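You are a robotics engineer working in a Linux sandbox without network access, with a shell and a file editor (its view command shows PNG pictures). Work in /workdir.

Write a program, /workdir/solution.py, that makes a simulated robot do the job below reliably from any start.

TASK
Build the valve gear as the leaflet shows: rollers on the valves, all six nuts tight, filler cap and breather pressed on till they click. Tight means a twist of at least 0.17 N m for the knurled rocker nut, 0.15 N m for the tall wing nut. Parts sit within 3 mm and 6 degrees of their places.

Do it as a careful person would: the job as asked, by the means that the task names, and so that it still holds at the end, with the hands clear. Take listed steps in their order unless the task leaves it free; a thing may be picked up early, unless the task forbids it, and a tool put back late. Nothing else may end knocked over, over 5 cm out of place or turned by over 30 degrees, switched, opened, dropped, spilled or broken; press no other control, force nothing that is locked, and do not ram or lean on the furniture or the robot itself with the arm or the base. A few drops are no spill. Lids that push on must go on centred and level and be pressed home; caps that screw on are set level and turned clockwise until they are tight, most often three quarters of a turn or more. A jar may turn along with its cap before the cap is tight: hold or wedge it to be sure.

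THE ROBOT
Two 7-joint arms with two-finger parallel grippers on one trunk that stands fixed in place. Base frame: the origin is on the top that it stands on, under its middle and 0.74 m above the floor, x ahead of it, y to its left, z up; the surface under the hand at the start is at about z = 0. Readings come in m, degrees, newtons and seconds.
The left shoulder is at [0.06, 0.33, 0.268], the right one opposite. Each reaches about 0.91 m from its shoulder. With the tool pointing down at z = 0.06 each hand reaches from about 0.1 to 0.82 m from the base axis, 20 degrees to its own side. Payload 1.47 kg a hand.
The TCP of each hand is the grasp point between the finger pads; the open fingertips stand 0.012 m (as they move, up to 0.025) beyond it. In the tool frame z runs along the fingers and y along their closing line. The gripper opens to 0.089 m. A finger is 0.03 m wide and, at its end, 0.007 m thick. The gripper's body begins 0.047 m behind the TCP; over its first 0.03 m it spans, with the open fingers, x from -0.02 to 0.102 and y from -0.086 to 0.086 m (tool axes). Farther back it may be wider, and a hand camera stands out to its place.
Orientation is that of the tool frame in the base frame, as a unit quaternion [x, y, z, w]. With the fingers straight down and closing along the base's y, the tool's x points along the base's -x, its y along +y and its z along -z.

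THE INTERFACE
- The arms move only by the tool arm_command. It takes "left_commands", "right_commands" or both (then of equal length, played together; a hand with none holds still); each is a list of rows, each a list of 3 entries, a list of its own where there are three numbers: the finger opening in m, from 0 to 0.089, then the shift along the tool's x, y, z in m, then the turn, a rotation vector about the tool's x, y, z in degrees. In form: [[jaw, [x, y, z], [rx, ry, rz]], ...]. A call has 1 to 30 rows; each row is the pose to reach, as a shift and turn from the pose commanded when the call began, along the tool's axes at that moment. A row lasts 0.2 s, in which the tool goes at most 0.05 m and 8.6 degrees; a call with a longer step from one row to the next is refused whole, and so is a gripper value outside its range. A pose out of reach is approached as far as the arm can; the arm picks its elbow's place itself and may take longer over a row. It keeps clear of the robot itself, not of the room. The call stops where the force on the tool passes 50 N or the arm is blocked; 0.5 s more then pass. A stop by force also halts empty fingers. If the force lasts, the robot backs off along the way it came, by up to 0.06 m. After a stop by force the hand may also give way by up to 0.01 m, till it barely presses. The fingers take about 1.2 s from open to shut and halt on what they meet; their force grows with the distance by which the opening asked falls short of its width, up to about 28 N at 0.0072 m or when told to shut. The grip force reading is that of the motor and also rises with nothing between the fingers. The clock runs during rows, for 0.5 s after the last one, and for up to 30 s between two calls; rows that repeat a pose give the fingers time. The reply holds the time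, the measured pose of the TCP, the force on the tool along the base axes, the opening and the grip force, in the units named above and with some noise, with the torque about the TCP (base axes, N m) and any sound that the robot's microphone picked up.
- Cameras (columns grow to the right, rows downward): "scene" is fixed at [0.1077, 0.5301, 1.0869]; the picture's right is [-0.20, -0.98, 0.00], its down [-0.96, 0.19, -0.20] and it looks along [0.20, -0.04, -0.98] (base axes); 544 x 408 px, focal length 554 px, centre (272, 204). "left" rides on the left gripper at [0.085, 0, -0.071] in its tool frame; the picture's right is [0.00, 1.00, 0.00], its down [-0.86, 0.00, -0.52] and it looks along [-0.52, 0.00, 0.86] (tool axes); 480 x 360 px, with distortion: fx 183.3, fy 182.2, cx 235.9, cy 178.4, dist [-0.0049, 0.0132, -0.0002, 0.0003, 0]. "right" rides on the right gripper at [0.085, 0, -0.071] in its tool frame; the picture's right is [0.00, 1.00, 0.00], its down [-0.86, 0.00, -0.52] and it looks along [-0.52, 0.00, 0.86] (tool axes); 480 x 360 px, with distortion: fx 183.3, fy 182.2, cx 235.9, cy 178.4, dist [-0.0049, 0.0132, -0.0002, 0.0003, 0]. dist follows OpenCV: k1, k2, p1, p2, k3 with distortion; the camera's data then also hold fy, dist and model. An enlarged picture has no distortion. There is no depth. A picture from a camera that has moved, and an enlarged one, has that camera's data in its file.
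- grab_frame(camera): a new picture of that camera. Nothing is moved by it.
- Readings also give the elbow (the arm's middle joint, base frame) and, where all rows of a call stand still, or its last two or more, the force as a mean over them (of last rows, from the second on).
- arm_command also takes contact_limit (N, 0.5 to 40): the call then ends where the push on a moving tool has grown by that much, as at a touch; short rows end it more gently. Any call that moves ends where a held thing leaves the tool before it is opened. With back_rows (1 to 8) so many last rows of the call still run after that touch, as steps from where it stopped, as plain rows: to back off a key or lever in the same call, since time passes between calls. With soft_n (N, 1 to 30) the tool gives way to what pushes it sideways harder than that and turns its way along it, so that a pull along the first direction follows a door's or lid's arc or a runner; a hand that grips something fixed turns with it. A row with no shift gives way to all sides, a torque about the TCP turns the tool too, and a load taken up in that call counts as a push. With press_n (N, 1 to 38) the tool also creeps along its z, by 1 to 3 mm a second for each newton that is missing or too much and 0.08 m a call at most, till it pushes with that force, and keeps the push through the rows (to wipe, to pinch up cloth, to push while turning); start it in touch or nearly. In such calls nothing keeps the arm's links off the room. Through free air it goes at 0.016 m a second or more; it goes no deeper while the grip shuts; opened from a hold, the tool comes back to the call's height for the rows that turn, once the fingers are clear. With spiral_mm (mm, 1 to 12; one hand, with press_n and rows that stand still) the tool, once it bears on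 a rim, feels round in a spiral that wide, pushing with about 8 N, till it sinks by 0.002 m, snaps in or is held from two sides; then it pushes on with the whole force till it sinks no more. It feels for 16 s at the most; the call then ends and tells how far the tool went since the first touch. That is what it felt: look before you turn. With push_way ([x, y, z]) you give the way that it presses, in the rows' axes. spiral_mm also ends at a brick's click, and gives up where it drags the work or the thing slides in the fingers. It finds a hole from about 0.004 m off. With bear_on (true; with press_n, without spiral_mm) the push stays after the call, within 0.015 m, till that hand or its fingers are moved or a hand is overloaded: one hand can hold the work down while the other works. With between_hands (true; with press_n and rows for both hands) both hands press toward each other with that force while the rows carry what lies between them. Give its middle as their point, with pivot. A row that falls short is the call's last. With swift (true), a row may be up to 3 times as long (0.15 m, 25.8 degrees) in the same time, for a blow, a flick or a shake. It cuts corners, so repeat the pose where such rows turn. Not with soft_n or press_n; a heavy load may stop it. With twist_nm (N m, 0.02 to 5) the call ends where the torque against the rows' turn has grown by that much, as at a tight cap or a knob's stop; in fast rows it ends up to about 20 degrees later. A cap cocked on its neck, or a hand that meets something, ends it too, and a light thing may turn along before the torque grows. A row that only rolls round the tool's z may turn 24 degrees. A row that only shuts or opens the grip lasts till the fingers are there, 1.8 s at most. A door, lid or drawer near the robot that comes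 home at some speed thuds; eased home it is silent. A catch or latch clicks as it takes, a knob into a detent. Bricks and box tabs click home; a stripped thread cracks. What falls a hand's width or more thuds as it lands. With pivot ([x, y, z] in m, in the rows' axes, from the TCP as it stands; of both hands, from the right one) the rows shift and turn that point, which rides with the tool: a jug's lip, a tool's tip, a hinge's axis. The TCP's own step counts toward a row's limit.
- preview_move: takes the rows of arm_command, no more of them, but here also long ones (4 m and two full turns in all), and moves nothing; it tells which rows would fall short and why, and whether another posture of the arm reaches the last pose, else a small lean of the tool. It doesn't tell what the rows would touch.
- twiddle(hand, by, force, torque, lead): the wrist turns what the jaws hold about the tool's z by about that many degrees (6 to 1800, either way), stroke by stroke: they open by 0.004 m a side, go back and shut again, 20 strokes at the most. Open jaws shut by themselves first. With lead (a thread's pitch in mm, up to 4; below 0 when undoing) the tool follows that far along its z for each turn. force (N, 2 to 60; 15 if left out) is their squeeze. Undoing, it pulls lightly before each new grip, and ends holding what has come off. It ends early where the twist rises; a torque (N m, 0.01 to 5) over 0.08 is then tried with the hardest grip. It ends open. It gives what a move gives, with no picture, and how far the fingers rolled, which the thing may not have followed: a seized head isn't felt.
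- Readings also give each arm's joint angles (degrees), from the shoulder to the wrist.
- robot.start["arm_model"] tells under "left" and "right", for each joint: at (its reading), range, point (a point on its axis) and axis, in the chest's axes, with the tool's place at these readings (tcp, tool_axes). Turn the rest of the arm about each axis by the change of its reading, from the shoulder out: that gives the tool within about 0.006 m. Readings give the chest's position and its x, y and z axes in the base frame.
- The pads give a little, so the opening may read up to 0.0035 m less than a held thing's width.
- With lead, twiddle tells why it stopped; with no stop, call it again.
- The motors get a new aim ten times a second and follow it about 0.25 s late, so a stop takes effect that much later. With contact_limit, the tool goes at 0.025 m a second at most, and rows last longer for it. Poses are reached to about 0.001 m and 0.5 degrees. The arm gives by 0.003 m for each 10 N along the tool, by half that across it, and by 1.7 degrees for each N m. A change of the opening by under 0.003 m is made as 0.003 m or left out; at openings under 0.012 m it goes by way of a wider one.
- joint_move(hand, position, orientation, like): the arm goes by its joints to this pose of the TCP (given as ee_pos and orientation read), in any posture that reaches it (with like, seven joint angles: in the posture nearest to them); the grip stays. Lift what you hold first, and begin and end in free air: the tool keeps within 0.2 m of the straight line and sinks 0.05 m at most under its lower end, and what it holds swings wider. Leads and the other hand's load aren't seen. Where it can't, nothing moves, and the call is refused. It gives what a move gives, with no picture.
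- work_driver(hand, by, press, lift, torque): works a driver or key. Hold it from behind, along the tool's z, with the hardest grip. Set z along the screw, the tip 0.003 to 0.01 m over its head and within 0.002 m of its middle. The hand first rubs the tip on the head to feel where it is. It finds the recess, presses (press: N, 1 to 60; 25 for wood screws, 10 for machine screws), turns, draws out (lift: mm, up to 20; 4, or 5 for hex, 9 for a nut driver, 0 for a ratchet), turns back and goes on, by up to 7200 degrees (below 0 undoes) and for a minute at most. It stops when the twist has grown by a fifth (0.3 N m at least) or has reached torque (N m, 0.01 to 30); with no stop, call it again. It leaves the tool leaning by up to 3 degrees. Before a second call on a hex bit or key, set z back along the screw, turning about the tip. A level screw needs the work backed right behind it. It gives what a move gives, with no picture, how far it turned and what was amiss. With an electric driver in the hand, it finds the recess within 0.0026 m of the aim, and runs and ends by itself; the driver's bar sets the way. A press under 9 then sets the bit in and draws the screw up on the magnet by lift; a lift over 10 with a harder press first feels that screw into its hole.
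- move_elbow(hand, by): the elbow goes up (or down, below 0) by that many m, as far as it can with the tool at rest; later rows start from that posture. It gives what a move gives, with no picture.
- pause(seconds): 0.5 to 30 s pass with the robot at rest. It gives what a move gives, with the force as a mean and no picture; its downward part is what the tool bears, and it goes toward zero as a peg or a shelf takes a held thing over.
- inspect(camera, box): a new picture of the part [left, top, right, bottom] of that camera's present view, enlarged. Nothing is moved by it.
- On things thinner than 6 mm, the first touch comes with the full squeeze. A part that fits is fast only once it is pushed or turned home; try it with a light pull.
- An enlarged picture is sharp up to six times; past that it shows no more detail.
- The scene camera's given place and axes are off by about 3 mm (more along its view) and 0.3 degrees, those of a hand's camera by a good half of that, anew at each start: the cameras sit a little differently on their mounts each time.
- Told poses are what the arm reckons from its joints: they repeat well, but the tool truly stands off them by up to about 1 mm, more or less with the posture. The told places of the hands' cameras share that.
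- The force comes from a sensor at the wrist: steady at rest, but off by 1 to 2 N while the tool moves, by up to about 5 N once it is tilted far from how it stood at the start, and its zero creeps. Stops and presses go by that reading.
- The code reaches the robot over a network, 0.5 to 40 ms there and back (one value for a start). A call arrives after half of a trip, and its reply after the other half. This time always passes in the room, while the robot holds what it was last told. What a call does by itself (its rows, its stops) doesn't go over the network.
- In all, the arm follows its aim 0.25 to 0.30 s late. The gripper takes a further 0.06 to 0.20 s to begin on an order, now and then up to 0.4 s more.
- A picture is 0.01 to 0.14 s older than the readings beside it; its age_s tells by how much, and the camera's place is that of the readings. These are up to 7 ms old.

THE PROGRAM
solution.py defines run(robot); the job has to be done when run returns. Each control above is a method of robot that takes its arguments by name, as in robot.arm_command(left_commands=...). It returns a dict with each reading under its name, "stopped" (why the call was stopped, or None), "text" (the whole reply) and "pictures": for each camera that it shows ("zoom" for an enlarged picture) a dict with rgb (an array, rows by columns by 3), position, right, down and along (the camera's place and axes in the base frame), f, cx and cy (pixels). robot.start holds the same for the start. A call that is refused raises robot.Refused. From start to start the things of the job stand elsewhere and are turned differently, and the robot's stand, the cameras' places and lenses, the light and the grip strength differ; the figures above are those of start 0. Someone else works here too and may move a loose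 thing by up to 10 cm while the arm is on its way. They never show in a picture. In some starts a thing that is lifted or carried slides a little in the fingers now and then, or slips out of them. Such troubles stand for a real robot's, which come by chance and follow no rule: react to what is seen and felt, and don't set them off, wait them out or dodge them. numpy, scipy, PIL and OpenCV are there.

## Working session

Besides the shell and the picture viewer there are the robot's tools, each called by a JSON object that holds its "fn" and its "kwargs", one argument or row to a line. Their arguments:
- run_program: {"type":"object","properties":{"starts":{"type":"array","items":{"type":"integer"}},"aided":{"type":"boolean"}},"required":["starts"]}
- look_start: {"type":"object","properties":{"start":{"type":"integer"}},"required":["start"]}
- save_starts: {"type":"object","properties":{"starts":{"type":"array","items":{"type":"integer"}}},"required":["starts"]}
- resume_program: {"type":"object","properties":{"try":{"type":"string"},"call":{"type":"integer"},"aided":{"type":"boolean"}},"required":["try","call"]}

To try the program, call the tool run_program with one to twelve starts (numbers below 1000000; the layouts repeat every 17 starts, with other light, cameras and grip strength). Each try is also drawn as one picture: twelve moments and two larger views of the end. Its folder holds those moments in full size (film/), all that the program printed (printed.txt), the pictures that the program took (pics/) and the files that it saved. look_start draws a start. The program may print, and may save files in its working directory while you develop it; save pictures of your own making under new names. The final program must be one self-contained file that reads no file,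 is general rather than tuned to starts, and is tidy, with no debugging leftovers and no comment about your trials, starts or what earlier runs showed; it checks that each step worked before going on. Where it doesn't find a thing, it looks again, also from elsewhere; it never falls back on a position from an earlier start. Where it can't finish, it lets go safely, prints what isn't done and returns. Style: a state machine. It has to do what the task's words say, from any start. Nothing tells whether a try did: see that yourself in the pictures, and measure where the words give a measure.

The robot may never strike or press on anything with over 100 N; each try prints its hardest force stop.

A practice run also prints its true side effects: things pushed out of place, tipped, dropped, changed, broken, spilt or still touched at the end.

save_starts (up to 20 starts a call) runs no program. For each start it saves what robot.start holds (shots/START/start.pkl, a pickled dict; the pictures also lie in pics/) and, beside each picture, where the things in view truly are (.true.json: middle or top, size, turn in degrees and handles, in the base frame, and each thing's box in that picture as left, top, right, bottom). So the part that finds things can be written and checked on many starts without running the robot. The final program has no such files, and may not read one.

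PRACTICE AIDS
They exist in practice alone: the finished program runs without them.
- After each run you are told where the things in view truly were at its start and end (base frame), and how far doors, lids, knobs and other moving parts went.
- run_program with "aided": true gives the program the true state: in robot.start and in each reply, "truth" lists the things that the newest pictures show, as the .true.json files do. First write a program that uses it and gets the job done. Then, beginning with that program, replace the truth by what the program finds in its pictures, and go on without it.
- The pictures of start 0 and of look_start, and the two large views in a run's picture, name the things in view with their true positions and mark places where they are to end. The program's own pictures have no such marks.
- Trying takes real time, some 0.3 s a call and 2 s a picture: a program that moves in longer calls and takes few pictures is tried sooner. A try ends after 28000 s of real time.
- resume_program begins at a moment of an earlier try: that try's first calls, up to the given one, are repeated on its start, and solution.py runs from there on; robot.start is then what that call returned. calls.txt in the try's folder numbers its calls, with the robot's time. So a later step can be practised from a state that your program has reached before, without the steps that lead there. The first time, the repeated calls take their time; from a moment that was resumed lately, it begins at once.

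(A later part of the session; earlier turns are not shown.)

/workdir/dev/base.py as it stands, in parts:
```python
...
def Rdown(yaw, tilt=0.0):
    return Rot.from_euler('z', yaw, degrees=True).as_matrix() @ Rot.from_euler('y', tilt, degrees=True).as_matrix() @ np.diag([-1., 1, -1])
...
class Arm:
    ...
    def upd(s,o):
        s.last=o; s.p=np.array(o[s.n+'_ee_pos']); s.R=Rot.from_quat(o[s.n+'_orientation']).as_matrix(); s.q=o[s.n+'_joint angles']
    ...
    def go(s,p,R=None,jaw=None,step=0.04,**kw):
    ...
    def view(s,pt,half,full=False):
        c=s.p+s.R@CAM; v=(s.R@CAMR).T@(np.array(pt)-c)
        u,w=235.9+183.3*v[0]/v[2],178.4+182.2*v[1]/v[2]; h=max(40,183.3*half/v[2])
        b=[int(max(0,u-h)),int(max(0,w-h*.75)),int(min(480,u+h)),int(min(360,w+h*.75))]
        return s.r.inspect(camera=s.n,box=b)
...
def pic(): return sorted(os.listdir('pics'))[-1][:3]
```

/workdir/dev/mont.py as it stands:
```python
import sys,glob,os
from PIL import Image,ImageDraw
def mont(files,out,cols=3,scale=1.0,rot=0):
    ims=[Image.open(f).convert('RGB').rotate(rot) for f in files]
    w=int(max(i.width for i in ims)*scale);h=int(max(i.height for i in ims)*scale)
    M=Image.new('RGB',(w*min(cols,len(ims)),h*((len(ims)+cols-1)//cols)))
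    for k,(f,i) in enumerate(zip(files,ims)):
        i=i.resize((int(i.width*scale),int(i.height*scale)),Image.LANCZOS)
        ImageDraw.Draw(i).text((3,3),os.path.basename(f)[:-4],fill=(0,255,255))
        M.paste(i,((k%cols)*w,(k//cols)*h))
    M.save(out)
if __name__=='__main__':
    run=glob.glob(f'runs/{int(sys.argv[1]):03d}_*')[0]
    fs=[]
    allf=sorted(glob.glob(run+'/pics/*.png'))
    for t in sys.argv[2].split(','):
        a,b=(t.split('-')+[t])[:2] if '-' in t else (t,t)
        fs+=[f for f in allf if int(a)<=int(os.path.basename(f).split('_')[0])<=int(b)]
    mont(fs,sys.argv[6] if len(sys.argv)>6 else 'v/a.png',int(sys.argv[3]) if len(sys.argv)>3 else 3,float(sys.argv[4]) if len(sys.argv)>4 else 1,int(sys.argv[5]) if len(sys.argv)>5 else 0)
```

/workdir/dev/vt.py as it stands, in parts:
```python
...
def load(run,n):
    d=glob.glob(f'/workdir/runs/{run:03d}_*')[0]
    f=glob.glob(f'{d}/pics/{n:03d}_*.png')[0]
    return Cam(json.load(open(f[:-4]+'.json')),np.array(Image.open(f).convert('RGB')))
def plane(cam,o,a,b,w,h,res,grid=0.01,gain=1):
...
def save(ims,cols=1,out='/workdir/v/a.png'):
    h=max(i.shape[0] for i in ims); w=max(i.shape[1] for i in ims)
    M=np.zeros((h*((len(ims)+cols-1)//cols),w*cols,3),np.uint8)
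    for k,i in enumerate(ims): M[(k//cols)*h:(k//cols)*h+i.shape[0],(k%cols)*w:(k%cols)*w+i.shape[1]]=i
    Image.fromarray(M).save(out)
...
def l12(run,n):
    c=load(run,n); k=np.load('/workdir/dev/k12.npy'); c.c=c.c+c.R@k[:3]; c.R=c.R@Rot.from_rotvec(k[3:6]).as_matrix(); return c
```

View /workdir/v/a.png

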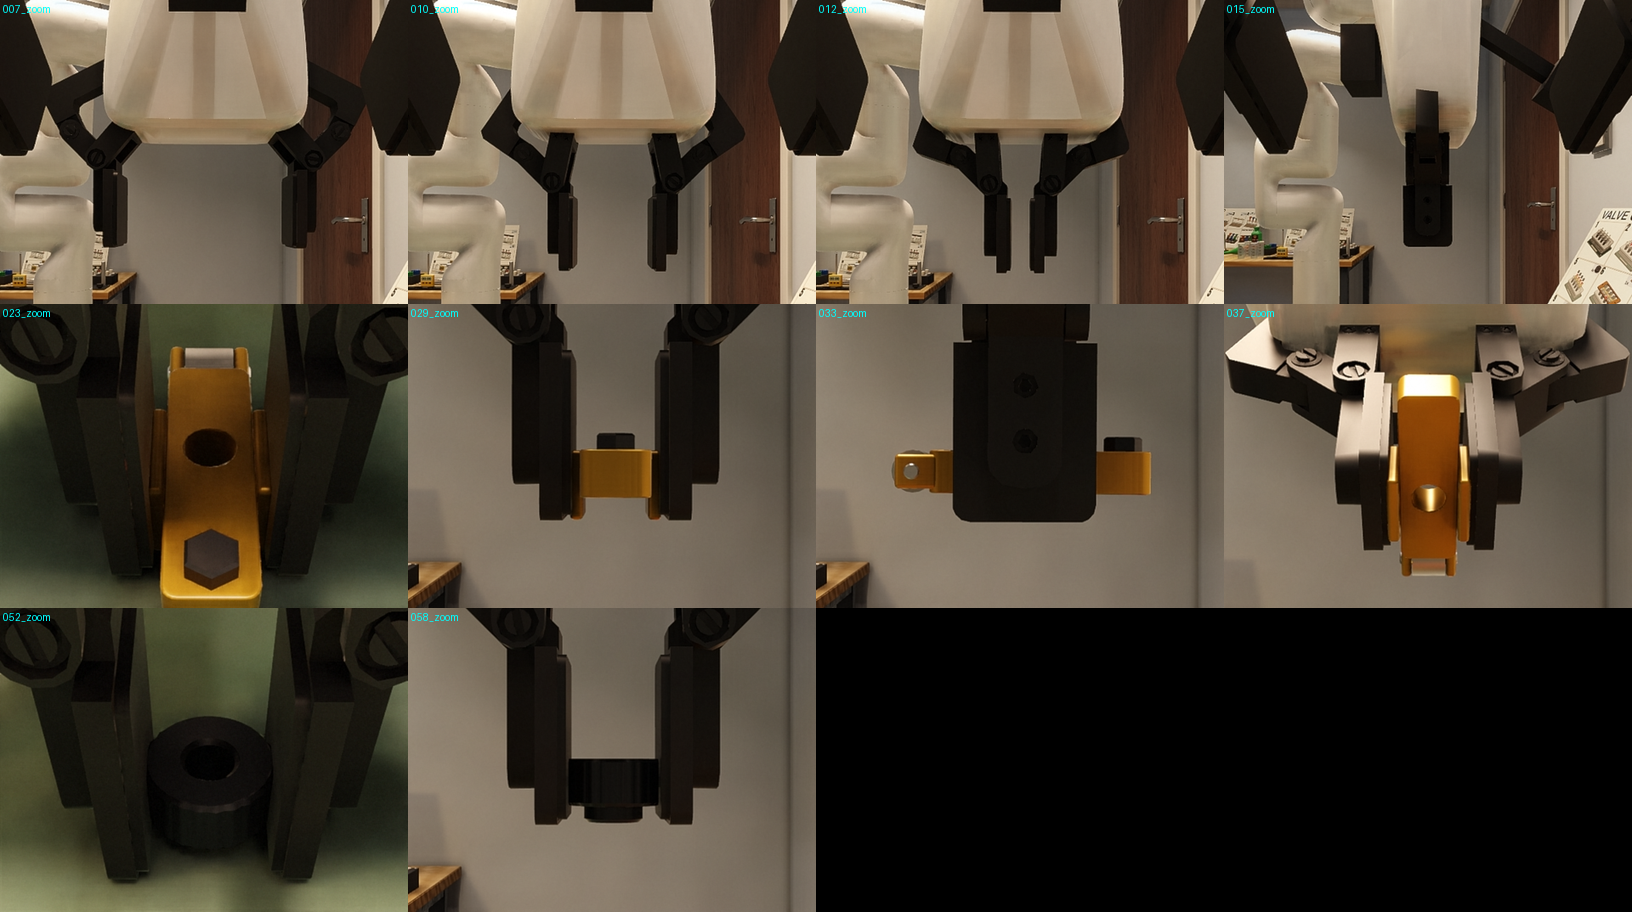

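View /workdir/v/b.png

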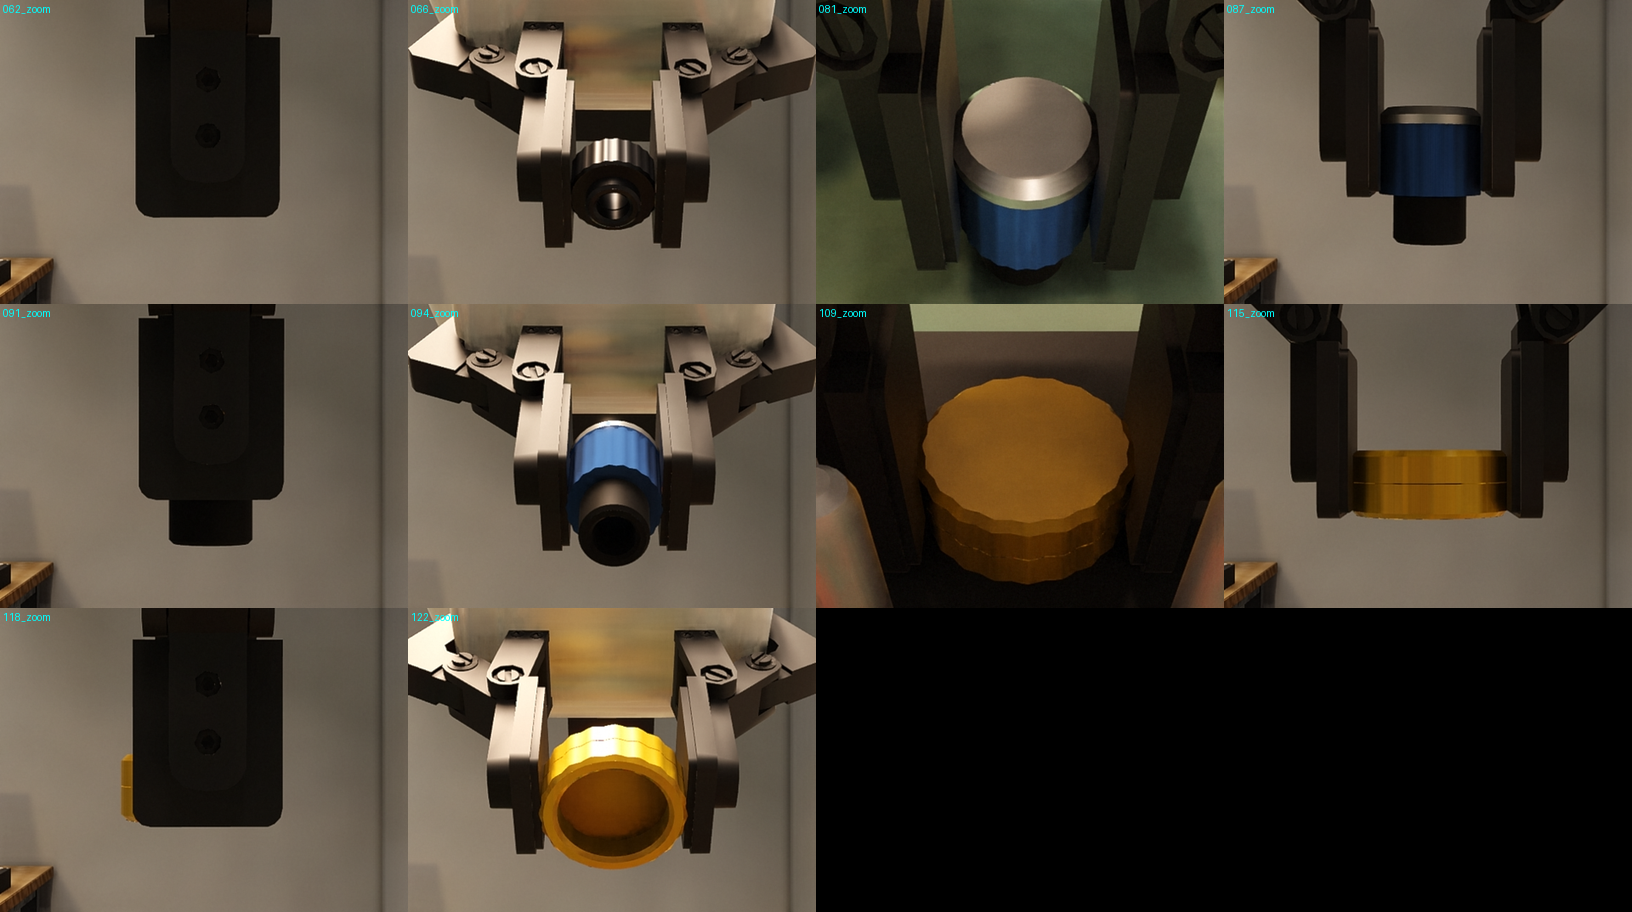

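```bash
cd /workdir/dev; python3 -c "
from vt import *
def side(n,c,w,h,res,gain=2.2,grid=0.005): return plane(load(7,n),c,[1,0,0],[0,0,-1],w,h,res,gain=gain,grid=grid)
save([side(29,[0.3002,-0.1505,0.2746-0.015],0.08,0.05,0.0001),side(33,[0.3003,-0.1499,0.2744-0.015],0.08,0.05,0.0001),side(58,[0.2998,-0.1504,0.2744-0.015],0.08,0.05,0.0001),side(87,[0.2998,-0.1503,0.2787-0.02],0.08,0.05,0.0001),side(115,[0.2997,-0.1497,0.2741-0.015],0.08,0.05,0.0001),plane(l12(6,6),[0.3955,0.076,0.017],[np.cos(np.radians(174)),np.sin(np.radians(174)),0],[np.sin(np.radians(174)),-np.cos(np.radians(174)),0],0.08,0.05,0.0001,grid=0.005)],2)
save([side(n,[0.2997,-0.1494,0.2643+0.04],0.2,0.16,0.00025,grid=0.01) for n in (7,10,12)]+[side(15,[0.2997,-0.1494,0.2643+0.04],0.2,0.16,0.00025,grid=0.01)],2,'/workdir/v/b.png')
"
```

```text
(no output)
```

View /workdir/v/a.png

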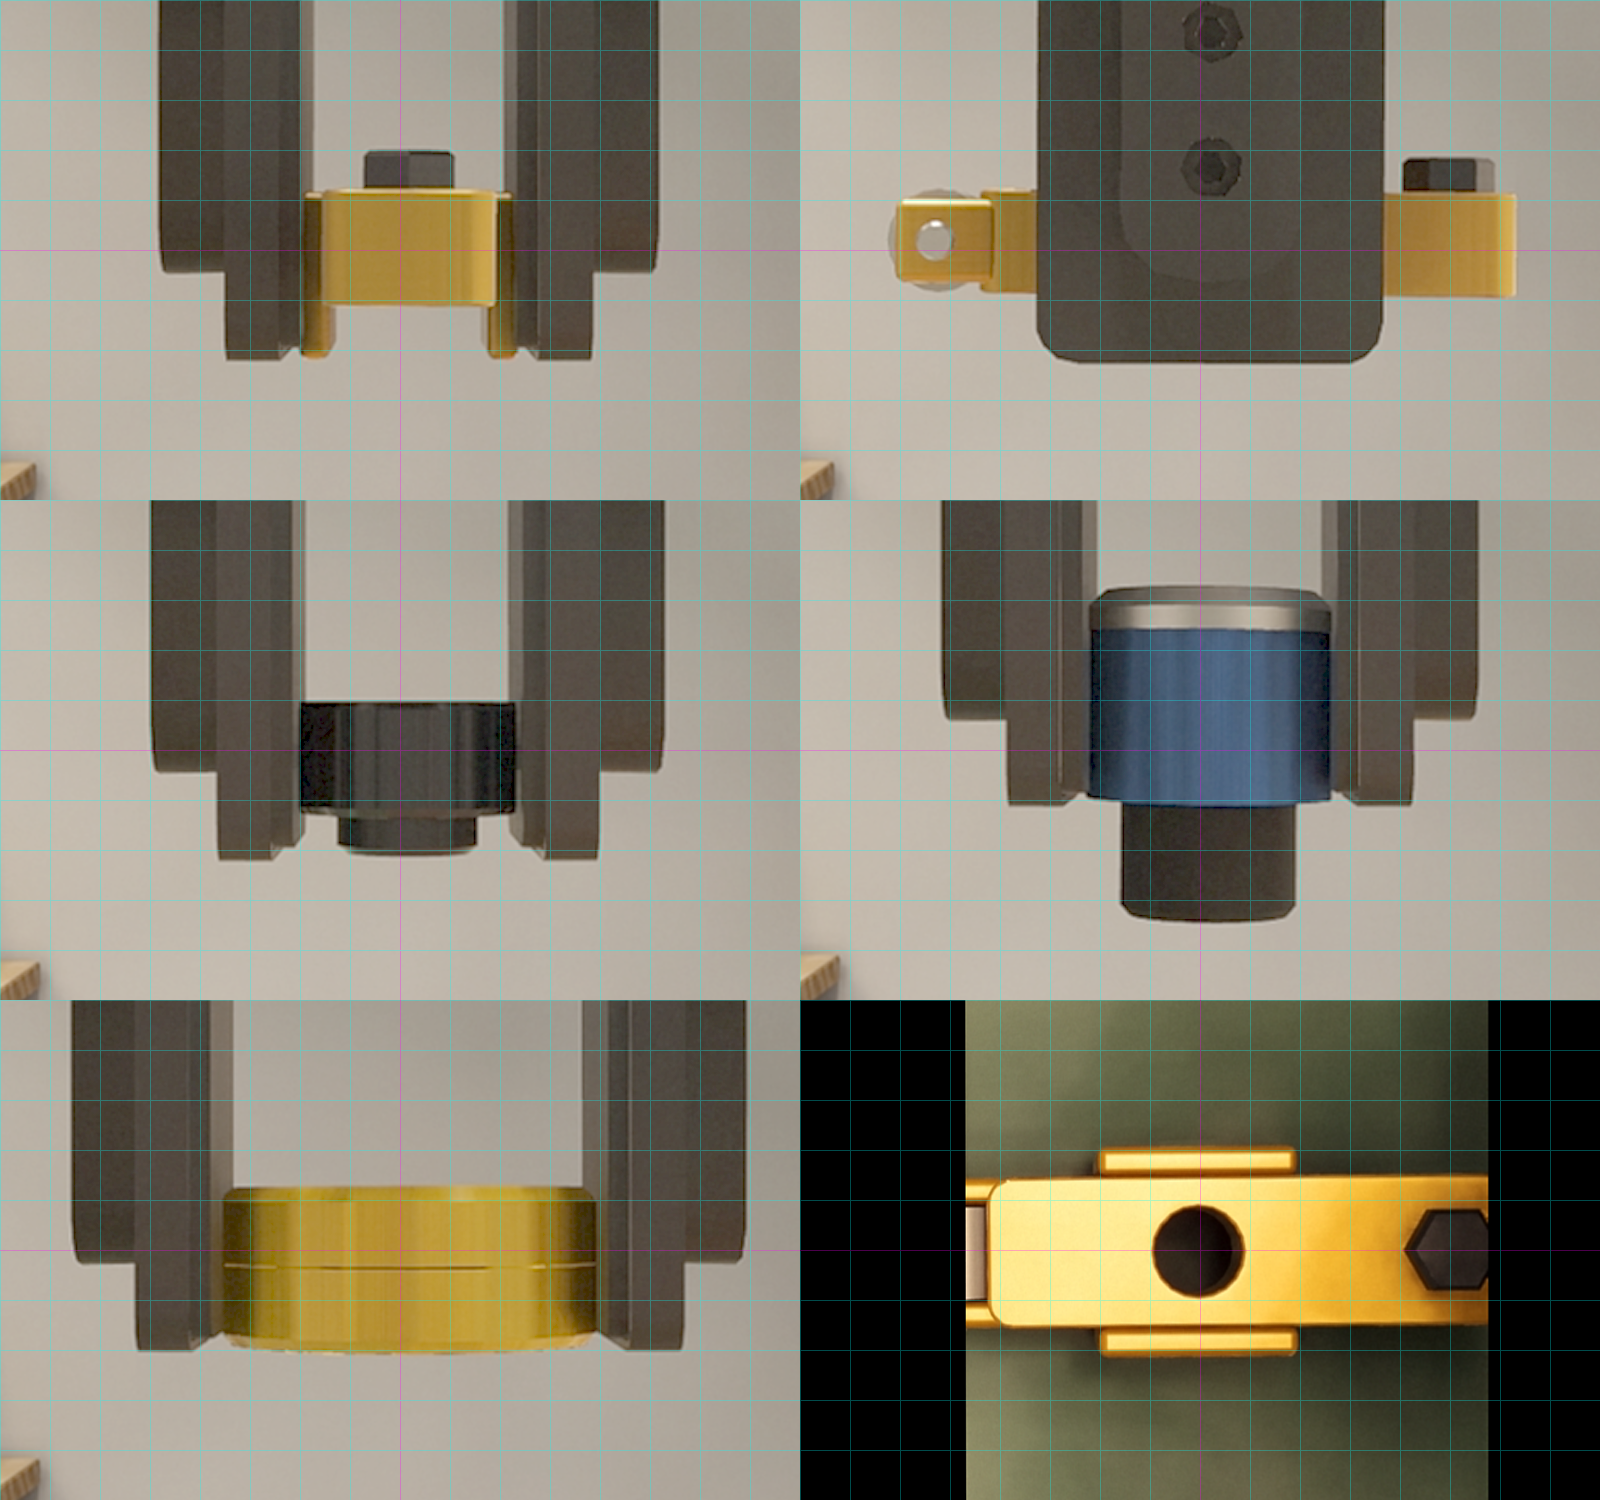

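View /workdir/v/b.png

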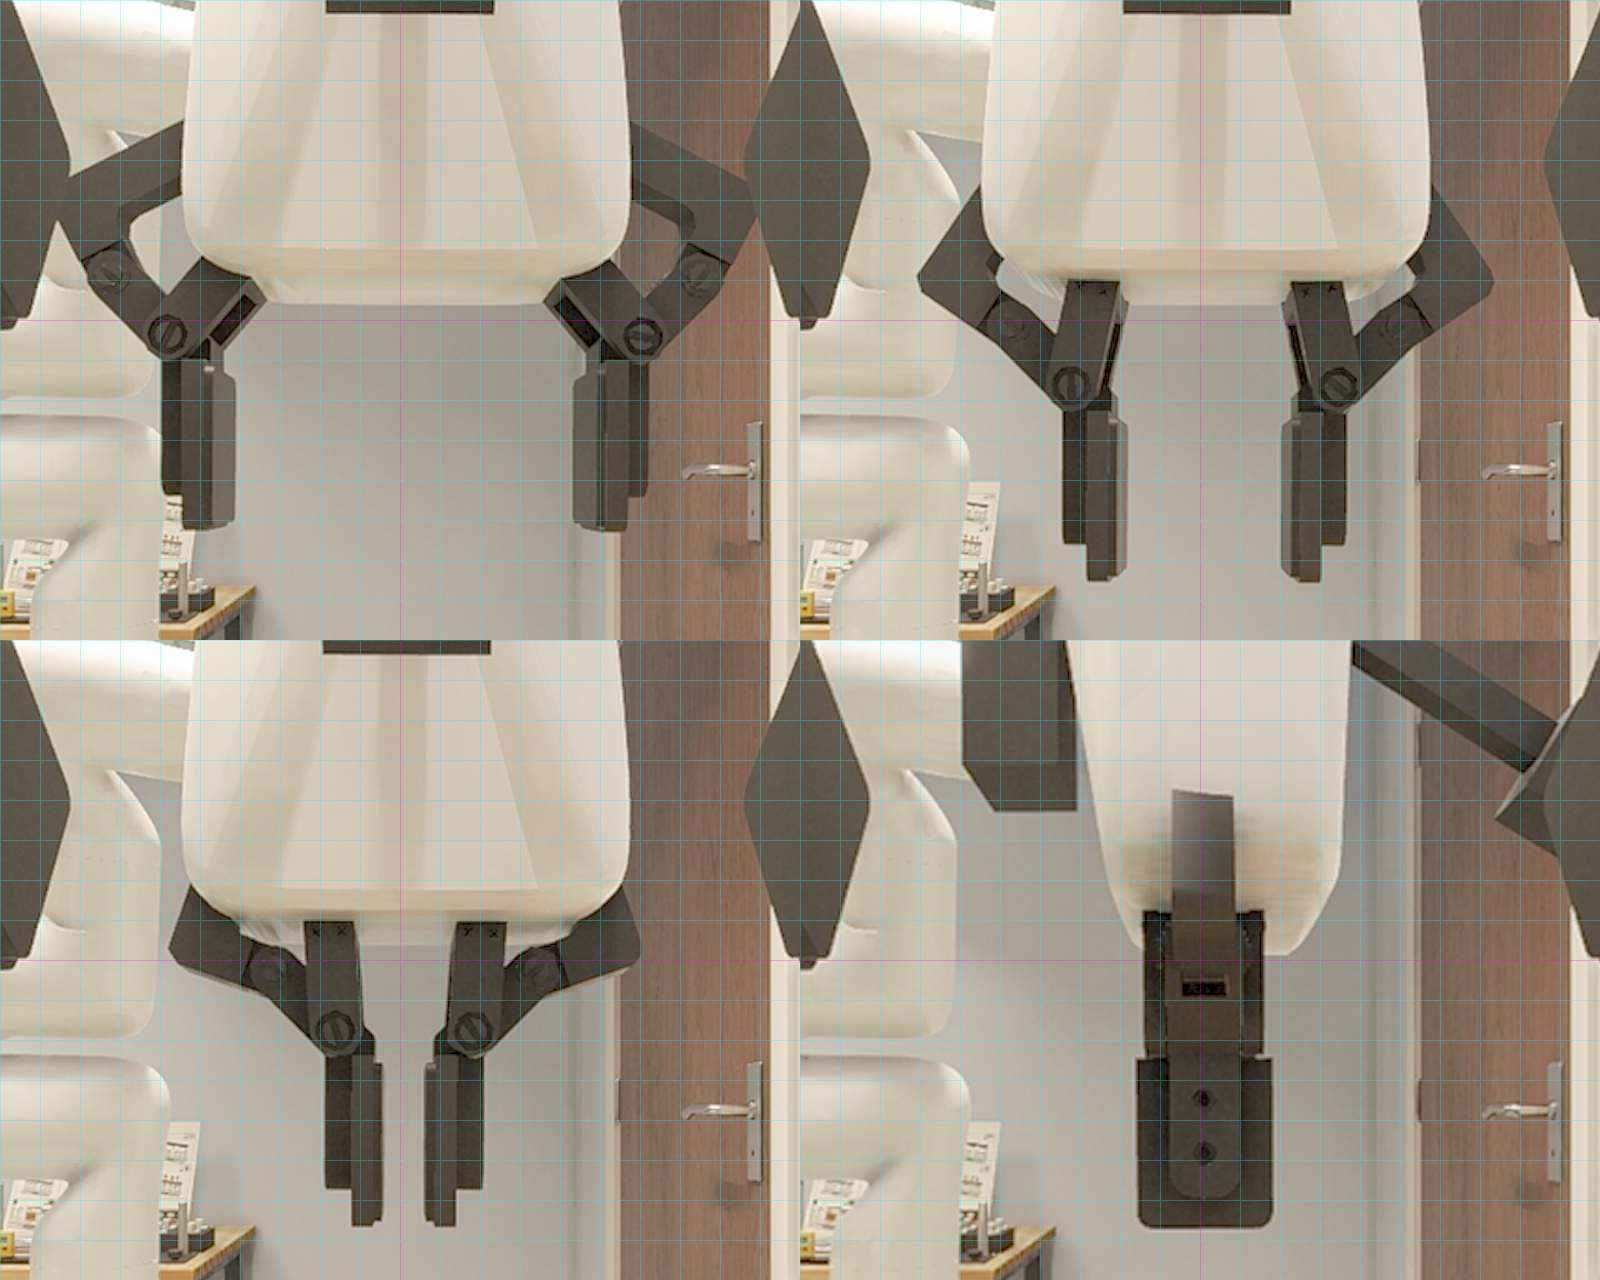

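```bash
cd /workdir; cat >> dev/base.py <<'EOF'
def tip(w): return 0.0253-0.0547+np.sqrt(0.0547**2-(w/2-0.0088)**2)
def _down(s,dz,lim=5,step=0.004,**kw):
    n=int(np.ceil(abs(dz)/step)); rows=[[s.jaw,[0,0,dz*(i+1)/n],[0,0,0]] for i in range(n)]
    o=s.r.arm_command(**{s.n+'_commands':rows},contact_limit=lim,**kw); s.upd(o); return o
Arm.down=_down
def _fine(s,p,yaw):
    for i in range(3):
        s.go(p,Rdown(yaw),step=0.02)
        if np.linalg.norm(s.p-p)<0.0003: break
Arm.fine=_fine
def say(tag,o,n='left'):
    print(tag,'t',o['t'],o[n+'_ee_pos'],'F',o[n+'_wrist_force'],'T',o[n+'_torque'],'w',o[n+'_width'],o[n+'_grip_force'],
      [l[:260] for l in o['text'].split('\n') if not l.startswith(('left_','right_','chest','t:','left joints'))])
EOF
cat > solution.py <<'EOF'
import sys; sys.path.insert(0,'/workdir/dev')
from base import *
H=np.array([0.2909,0.0922,0.051])
def run(robot):
    L=Arm(robot,'left'); Rr=Arm(robot,'right')
    Rr.go([0.3,-0.4,0.35])
    def take(tag,p,yaw,w,up=0.04):
        p=np.array(p); L.hop(p+[0,0,0.04],yaw); L.grip(w); L.fine(p+[0,0,0.02],yaw); say(tag+' down',L.down(0.02,6)); say(tag+' grip',L.grip(0.0))
        L.go(L.p+[0,0,up],step=0.01)
    def put(tag,p,yaw,dz,w,half=0.04,lim=5):
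        p=np.array(p); L.hop(p+[0,0,0.02],yaw); L.fine(p,yaw); L.view(L.p+[0,0,-0.035],half); print(tag,pic()); say(tag+' put',L.down(dz,lim))
        if w: say(tag+' open',L.grip(w)); L.go(L.p+[0,0,0.05],step=0.015)
    for i in range(4):
        take('rod',[0.3266,-0.0695-0.04*i,0.085],180,0.022,0.05)
        put('rod',H+[0.025,0.06-0.04*i,0.085],180,0.048,0.02,0.05)
    take('guide',[0.4113,0.1323,0.0234],131,0.07)
    put('guide',H+[0.025,-0.04,0.065],180,0.044,0.066,0.05)
    take('guide2',[0.365,0.219,0.029],178,0.026)
    put('guide2',[0.42-0.015*np.cos(np.radians(139)),0.13-0.015*np.sin(np.radians(139))+0.0197,0.035],221,0.01,0.026)
    o=robot.grab_frame(camera='left'); L.hop([0.3,0.3,0.3],180,0.3); o=robot.grab_frame(camera='scene'); g=[t for t in o['truth'] if 'guide' in t['name'] and t['centre'][2]<0.01][0]; print(g)
    take('guide',[*g['centre'][:2],0.0234],131,0.07)
    put('guide',H+[0.025,0.04,0.065],180,0.044,0.066,0.05)
    for p,yaw,y in (([0.167,0.03],100,0.02),([0.102,0.215],-62,-0.02)):
        take('rocker',[*p,0.029],yaw,0.035)
        put('rocker',H+[0,y,0.09],180,0.042,0.028,0.05)
    L.view(H+[0,0,0.04],0.09)
    for p,y in (([0.157,0.132],0.02),([0.276,0.321],-0.02)):
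        take('nut',[*p,0.031+(0.004 if y<0 else 0)],90,0.035)
        put('nut',H+[0,y,0.092],180,0.02,None,0.04)
        for k in range(4):
            o=robot.twiddle(hand='left',by=1800,lead=1.25,torque=0.22); L.upd(o); say('tw',o); print(L.q)
            if 'twist' in o['text']: break
        L.jaw=o['left_width']; L.view(L.p+[0,0,-0.03],0.04)
        L.go(L.p+[0,0,0.05],step=0.015)
    L.hop([0.3,0.3,0.3],180,0.3); robot.grab_frame(camera='scene')
EOF
```

```text
(no output)
```

{"fn": "run_program", "kwargs": {
  "starts": [12],
  "aided": true
}}

```text
start 12: the program crashed; ended at 227 s after 161 calls; force stops 0; side effects: none; picture: runs/008_start12/film.png
truly, at the start (base frame, m): pushrod middle [0.326, -0.069, 0.039], turned -90.0 degrees; rocker arm middle [0.137, 0.404, 0.01], turned 125.0 degrees; pushrod middle [0.326, -0.109, 0.039], turned -90.0 degrees; rocker arm middle [0.102, 0.215, 0.01], turned 28.0 degrees; pushrod middle [0.326, -0.149, 0.039], turned -90.0 degrees; rocker arm middle [0.395, 0.076, 0.01], turned 84.0 degrees; pushrod middle [0.326, -0.189, 0.039], turned -90.0 degrees; rocker arm middle [0.167, 0.03, 0.01], turned -170.0 degrees; pushrod guide middle [0.41, 0.132, 0.005], turned -139.0 degrees; pushrod guide middle [0.35, 0.219, 0.005], turned 178.0 degrees; cork gasket middle [0.45, 0.278, 0.014], turned -90.0 degrees; clear rocker cover middle [0.432, -0.112, 0.043], turned -103.0 degrees; knurled rocker nut middle [0.233, 0.25, 0.012], turned -146.0 degrees; knurled rocker nut middle [0.392, 0.436, 0.008], turned -180.0 degrees; knurled rocker nut middle [0.276, 0.321, 0.012], turned -43.0 degrees; knurled rocker nut middle [0.157, 0.132, 0.008], turned -108.0 degrees
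truly, at the end (base frame, m): pushrod middle [0.315, 0.152, 0.049], turned -90.0 degrees; rocker arm middle [0.137, 0.404, 0.01], turned 125.0 degrees; pushrod middle [0.315, 0.112, 0.049], turned -90.0 degrees; rocker arm middle [0.102, 0.215, 0.01], turned 28.0 degrees; pushrod middle [0.315, 0.072, 0.049], turned -89.0 degrees; rocker arm middle [0.395, 0.076, 0.01], turned 84.0 degrees; pushrod middle [0.315, 0.033, 0.049], turned -90.0 degrees; rocker arm middle [0.29, 0.113, 0.088], turned -90.0 degrees; pushrod guide middle [0.314, 0.053, 0.055], turned -90.0 degrees; pushrod guide middle [0.316, 0.132, 0.055], turned -90.0 degrees; cork gasket middle [0.45, 0.278, 0.014], turned -90.0 degrees; clear rocker cover middle [0.432, -0.112, 0.043], turned -103.0 degrees; knurled rocker nut middle [0.233, 0.25, 0.012], turned -146.0 degrees; knurled rocker nut middle [0.276, 0.321, 0.012], turned -43.0 degrees; knurled rocker nut middle [0.157, 0.132, 0.008], turned -108.0 degrees; tall wing nut middle [0.254, -0.074, 0.062], turned -90.0 degrees
1] T [-0.02, 0.0, 0.0] w 0.0256 0.1 []
{'name': 'pushrod guide', 'centre': [0.419, 0.13, 0.005], 'size': [0.058, 0.016, 0.01], 'yaw': -139.0, 'tilt': 0, 'foot_top_z': [0.0, 0.01]}
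guide down t 182.3 [0.4194, 0.1302, 0.0241] F [0.1, -0.1, 0.1] T [0.02, 0.01, 0.0] w 0.0698 0.1 []
guide grip t 184.2 [0.4194, 0.13, 0.0251] F [0.0, -0.9, 2.5] T [0.02, -0.01, 0.0] w 0.058 27.2 []
guide 164
guide put t 194.9 [0.3163, 0.1324, 0.0755] F [-0.1, 0.0, 0.8] T [-0.03, 0.0, -0.01] w 0.058 27.3 ["stopped in row 11 (left hand): the force on the tool changed by as much as was asked; the commanded pose now lies on the row's line, as far along as the tool got"]
guide open t 196.3 [0.3163, 0.1324, 0.0754] F [0.0, 0.0, 0.1] T [0.0, 0.0, 0.0] w 0.0659 0.1 []
rocker down t 209.1 [0.1667, 0.0295, 0.0291] F [-0.1, -0.1, 0.0] T [0.02, -0.02, -0.01] w 0.0349 0.0 []
rocker grip t 210.6 [0.1667, 0.0296, 0.0291] F [-0.3, 0.1, 0.0] T [0.0, -0.01, -0.01] w 0.0209 27.5 []
rocker 186
rocker put t 222.8 [0.2912, 0.1126, 0.1071] F [0.1, -0.1, 0.7] T [-0.01, -0.01, 0.0] w 0.0209 27.9 ["stopped in row 11 (left hand): the force on the tool changed by as much as was asked; the commanded pose now lies on the row's line, as far along as the tool got"]
rocker open t 223.9 [0.2912, 0.1126, 0.1071] F [0.0, 0.0, 0.2] T [-0.01, 0.0, 0.0] w 0.0281 0.0 []
Traceback (most recent call last):
  File "solution.py", line 24, in run
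    take('rocker',[*p,0.029],yaw,0.035)
    ~~~~^^^^^^^^^^^^^^^^^^^^^^^^^^^^^^^
  File "solution.py", line 8, in take
    p=np.array(p); L.hop(p+[0,0,0.04],yaw); L.grip(w); L.fine(p+[0,0,0.02],yaw); say(tag+' down',L.down(0.02,6)); say(tag+' grip',L.grip(0.0))
                   ~~~~~^^^^^^^^^^^^^^^^^^
  File "/workdir/dev/base.py", line 45, in _hop
    s.jm([p[0],p[1],z],yaw); return s.go(p,Rdown(yaw),step=0.03)
    ~~~~^^^^^^^^^^^^^^^^^^^
  File "/workdir/dev/base.py", line 38, in _jm
    o=s.r.joint_move(hand=s.n,position=list(p),orientation=Rot.from_matrix(R).as_quat().tolist(),like=[sg*az,0,0,120,0,70,-sg*j7]); s.upd(o); return o
Refused: it found no way there; nothing moved
```

```bash
cd /workdir; cut -c1-130 runs/008_start12/printed.txt | head -40; python3 dev/mont.py 8 1-200 4 0.85 180
```

```text
rod down t 14.7 [0.3262, -0.0695, 0.0843] F [0.1, -0.1, 0.2] T [0.01, 0.0, -0.01] w 0.0216 0.1 []
rod grip t 16.3 [0.3263, -0.0697, 0.0856] F [0.1, 0.1, 0.2] T [-0.03, 0.0, 0.0] w 0.0079 28.0 []
rod 021
rod put t 29.6 [0.3158, 0.152, 0.0957] F [-0.2, 0.4, 1.0] T [0.0, 0.03, 0.0] w 0.0079 27.5 ["stopped in row 12 (left hand): the fo
rod open t 31.0 [0.3158, 0.152, 0.0956] F [0.0, 0.1, 0.1] T [-0.01, 0.0, 0.0] w 0.0194 0.0 []
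rod down t 43.8 [0.3269, -0.1096, 0.0846] F [0.1, 0.0, 0.2] T [0.0, 0.01, 0.0] w 0.0227 0.2 []
rod grip t 45.4 [0.3269, -0.1095, 0.0846] F [0.0, 0.0, 0.2] T [0.0, -0.01, 0.0] w 0.0079 28.0 []
rod 046
rod put t 57.4 [0.3162, 0.1121, 0.0946] F [-0.3, 0.3, 1.2] T [0.01, 0.02, 0.0] w 0.0079 28.2 ["stopped in row 12 (left hand): the 
rod open t 58.8 [0.3162, 0.1121, 0.0945] F [0.1, 0.1, 0.3] T [-0.01, 0.02, 0.0] w 0.0194 0.0 []
rod down t 70.2 [0.3268, -0.15, 0.084] F [0.2, 0.1, 0.2] T [-0.02, 0.02, 0.0] w 0.0227 0.0 []
rod grip t 71.8 [0.3267, -0.1501, 0.084] F [0.1, 0.0, -0.2] T [0.0, 0.01, 0.0] w 0.0079 28.3 []
rod 070
rod put t 84.1 [0.3165, 0.0721, 0.0941] F [-0.1, -0.1, 0.8] T [0.03, 0.03, 0.0] w 0.0079 27.7 ["stopped in row 12 (left hand): the
rod open t 85.4 [0.3165, 0.0721, 0.094] F [0.1, 0.0, 0.3] T [0.01, 0.01, 0.0] w 0.0194 0.1 []
rod down t 98.7 [0.3274, -0.1899, 0.0851] F [0.0, 0.0, -0.1] T [-0.01, 0.0, 0.0] w 0.0227 0.1 []
rod grip t 100.2 [0.3273, -0.1897, 0.085] F [0.1, 0.1, 0.2] T [-0.01, 0.02, 0.0] w 0.0079 27.7 []
rod 093
rod put t 110.6 [0.3165, 0.032, 0.0948] F [-0.2, 0.5, 1.0] T [0.01, -0.03, 0.0] w 0.0079 28.3 ["stopped in row 12 (left hand): the
rod open t 111.9 [0.3165, 0.032, 0.0948] F [-0.2, 0.0, 0.2] T [0.01, -0.02, 0.0] w 0.0194 0.0 []
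guide down t 124.2 [0.4113, 0.1324, 0.0235] F [0.1, 0.4, 0.1] T [-0.06, 0.02, 0.0] w 0.0698 0.1 []
guide grip t 125.8 [0.412, 0.1316, 0.0256] F [0.4, 0.0, 4.2] T [0.01, 0.0, -0.01] w 0.058 27.1 []
guide 116
guide put t 138.6 [0.3154, 0.0524, 0.0754] F [0.0, 0.2, 0.8] T [0.01, 0.0, 0.0] w 0.058 27.3 ["stopped in row 11 (left hand): the 
guide open t 139.7 [0.3153, 0.0524, 0.0753] F [0.0, -0.1, 0.0] T [0.01, 0.01, 0.0] w 0.0659 0.0 []
guide2 down t 152.1 [0.3653, 0.2194, 0.0291] F [-0.3, -0.1, 0.0] T [0.01, -0.04, 0.0] w 0.0259 0.0 []
guide2 grip t 153.6 [0.3653, 0.2195, 0.0293] F [0.0, -0.1, 0.4] T [-0.01, -0.01, 0.0] w 0.0158 27.2 []
guide2 139
guide2 put t 165.1 [0.4314, 0.1409, 0.0295] F [0.1, -0.1, 0.6] T [0.0, -0.01, 0.0] w 0.0158 27.8 ["stopped in row 3 (left hand): t
guide2 open t 166.2 [0.4313, 0.1409, 0.0295] F [0.0, 0.1, 0.1] T [-0.02, 0.0, 0.0] w 0.0256 0.1 []
{'name': 'pushrod guide', 'centre': [0.419, 0.13, 0.005], 'size': [0.058, 0.016, 0.01], 'yaw': -139.0, 'tilt': 0, 'foot_top_z': [0
guide down t 182.3 [0.4194, 0.1302, 0.0241] F [0.1, -0.1, 0.1] T [0.02, 0.01, 0.0] w 0.0698 0.1 []
guide grip t 184.2 [0.4194, 0.13, 0.0251] F [0.0, -0.9, 2.5] T [0.02, -0.01, 0.0] w 0.058 27.2 []
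guide 164
guide put t 194.9 [0.3163, 0.1324, 0.0755] F [-0.1, 0.0, 0.8] T [-0.03, 0.0, -0.01] w 0.058 27.3 ["stopped in row 11 (left hand): 
guide open t 196.3 [0.3163, 0.1324, 0.0754] F [0.0, 0.0, 0.1] T [0.0, 0.0, 0.0] w 0.0659 0.1 []
rocker down t 209.1 [0.1667, 0.0295, 0.0291] F [-0.1, -0.1, 0.0] T [0.02, -0.02, -0.01] w 0.0349 0.0 []
rocker grip t 210.6 [0.1667, 0.0296, 0.0291] F [-0.3, 0.1, 0.0] T [0.0, -0.01, -0.01] w 0.0209 27.5 []
rocker 186
rocker put t 222.8 [0.2912, 0.1126, 0.1071] F [0.1, -0.1, 0.7] T [-0.01, -0.01, 0.0] w 0.0209 27.9 ["stopped in row 11 (left hand)
```

View /workdir/v/a.png

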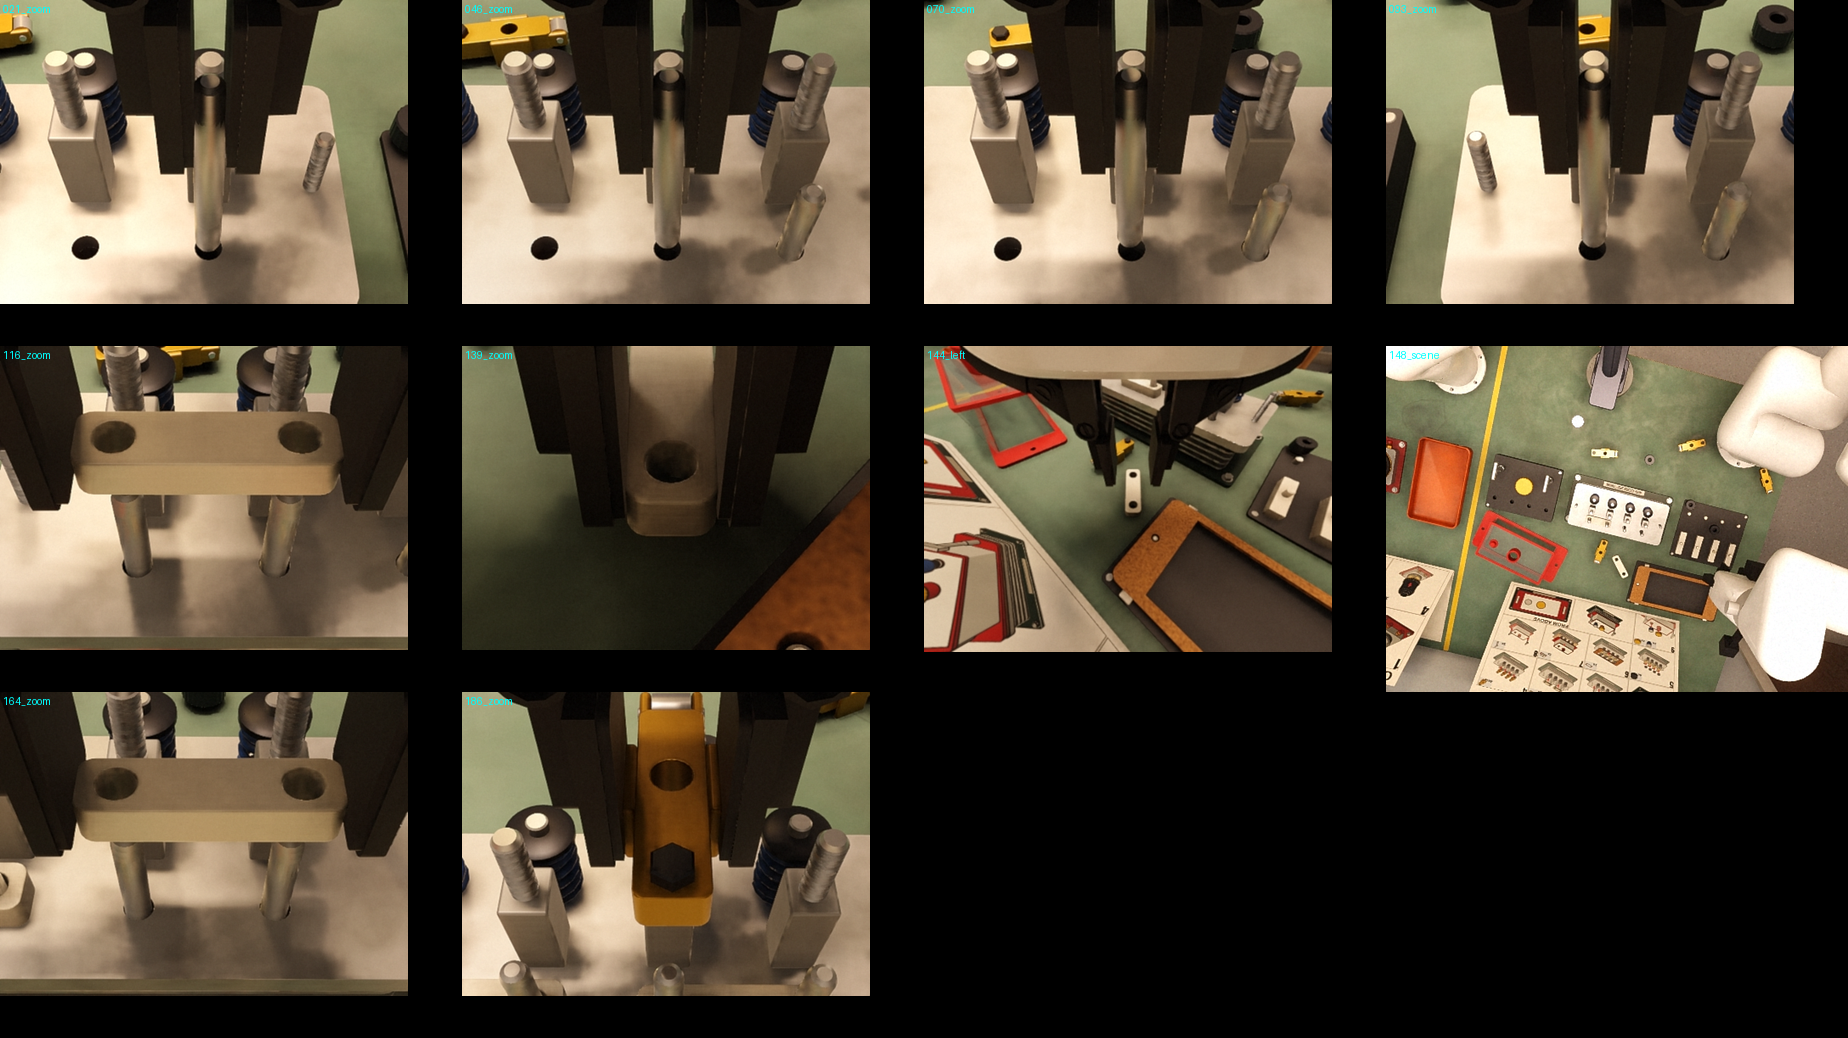

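```bash
cd /workdir; tail -3 runs/008_start12/calls.txt; cat > solution.py <<'EOF'
import sys; sys.path.insert(0,'/workdir/dev')
from base import *
H=np.array([0.2909,0.0922,0.051])
def run(robot):
    L=Arm(robot,'left'); Rr=Arm(robot,'right'); L.jaw=0.03
    def take(tag,p,yaw,w,up=0.04):
        p=np.array(p); L.hop(p+[0,0,0.04],yaw); L.grip(w); L.fine(p+[0,0,0.02],yaw); say(tag+' down',L.down(0.02,6)); say(tag+' grip',L.grip(0.0))
        L.go(L.p+[0,0,up],step=0.01)
    def put(tag,p,yaw,dz,w,half=0.04,lim=5):
        p=np.array(p); L.hop(p+[0,0,0.02],yaw); L.fine(p,yaw); L.view(L.p+[0,0,-0.035],half); print(tag,pic()); say(tag+' put',L.down(dz,lim))
        if w: say(tag+' open',L.grip(w)); L.go(L.p+[0,0,0.05],step=0.015)
    L.hop([0.395,0.076,0.06],174); o=robot.grab_frame(camera='left'); g=[t for t in o['truth'] if 'rocker arm' in t['name'] and t['centre'][0]>0.34][0]; print(g)
    take('rocker',[*g['centre'][:2],0.029],g['yaw']-90,0.035)
    put('rocker',H+[0,-0.02,0.09],180,0.042,0.028,0.05)
    L.view(H+[0,0,0.04],0.09)
    for p,y in (([0.157,0.132],0.02),([0.276,0.321],-0.02)):
        take('nut',[*p,0.031+(0.004 if y<0 else 0)],90,0.035)
        put('nut',H+[0,y,0.092],180,0.02,None,0.04)
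        for k in range(4):
            o=robot.twiddle(hand='left',by=1800,lead=1.25,torque=0.22); L.upd(o); say('tw',o); print(L.q)
            if 'twist' in o['text']: break
        L.jaw=o['left_width']; L.view(L.p+[0,0,-0.03],0.04)
        L.go(L.p+[0,0,0.05],step=0.015)
    L.hop([0.3,0.3,0.3],180,0.3); robot.grab_frame(camera='scene')
EOF
```

```text
158 223.9 s arm_command
159 225.5 s arm_command
160 226.8 s arm_command
```

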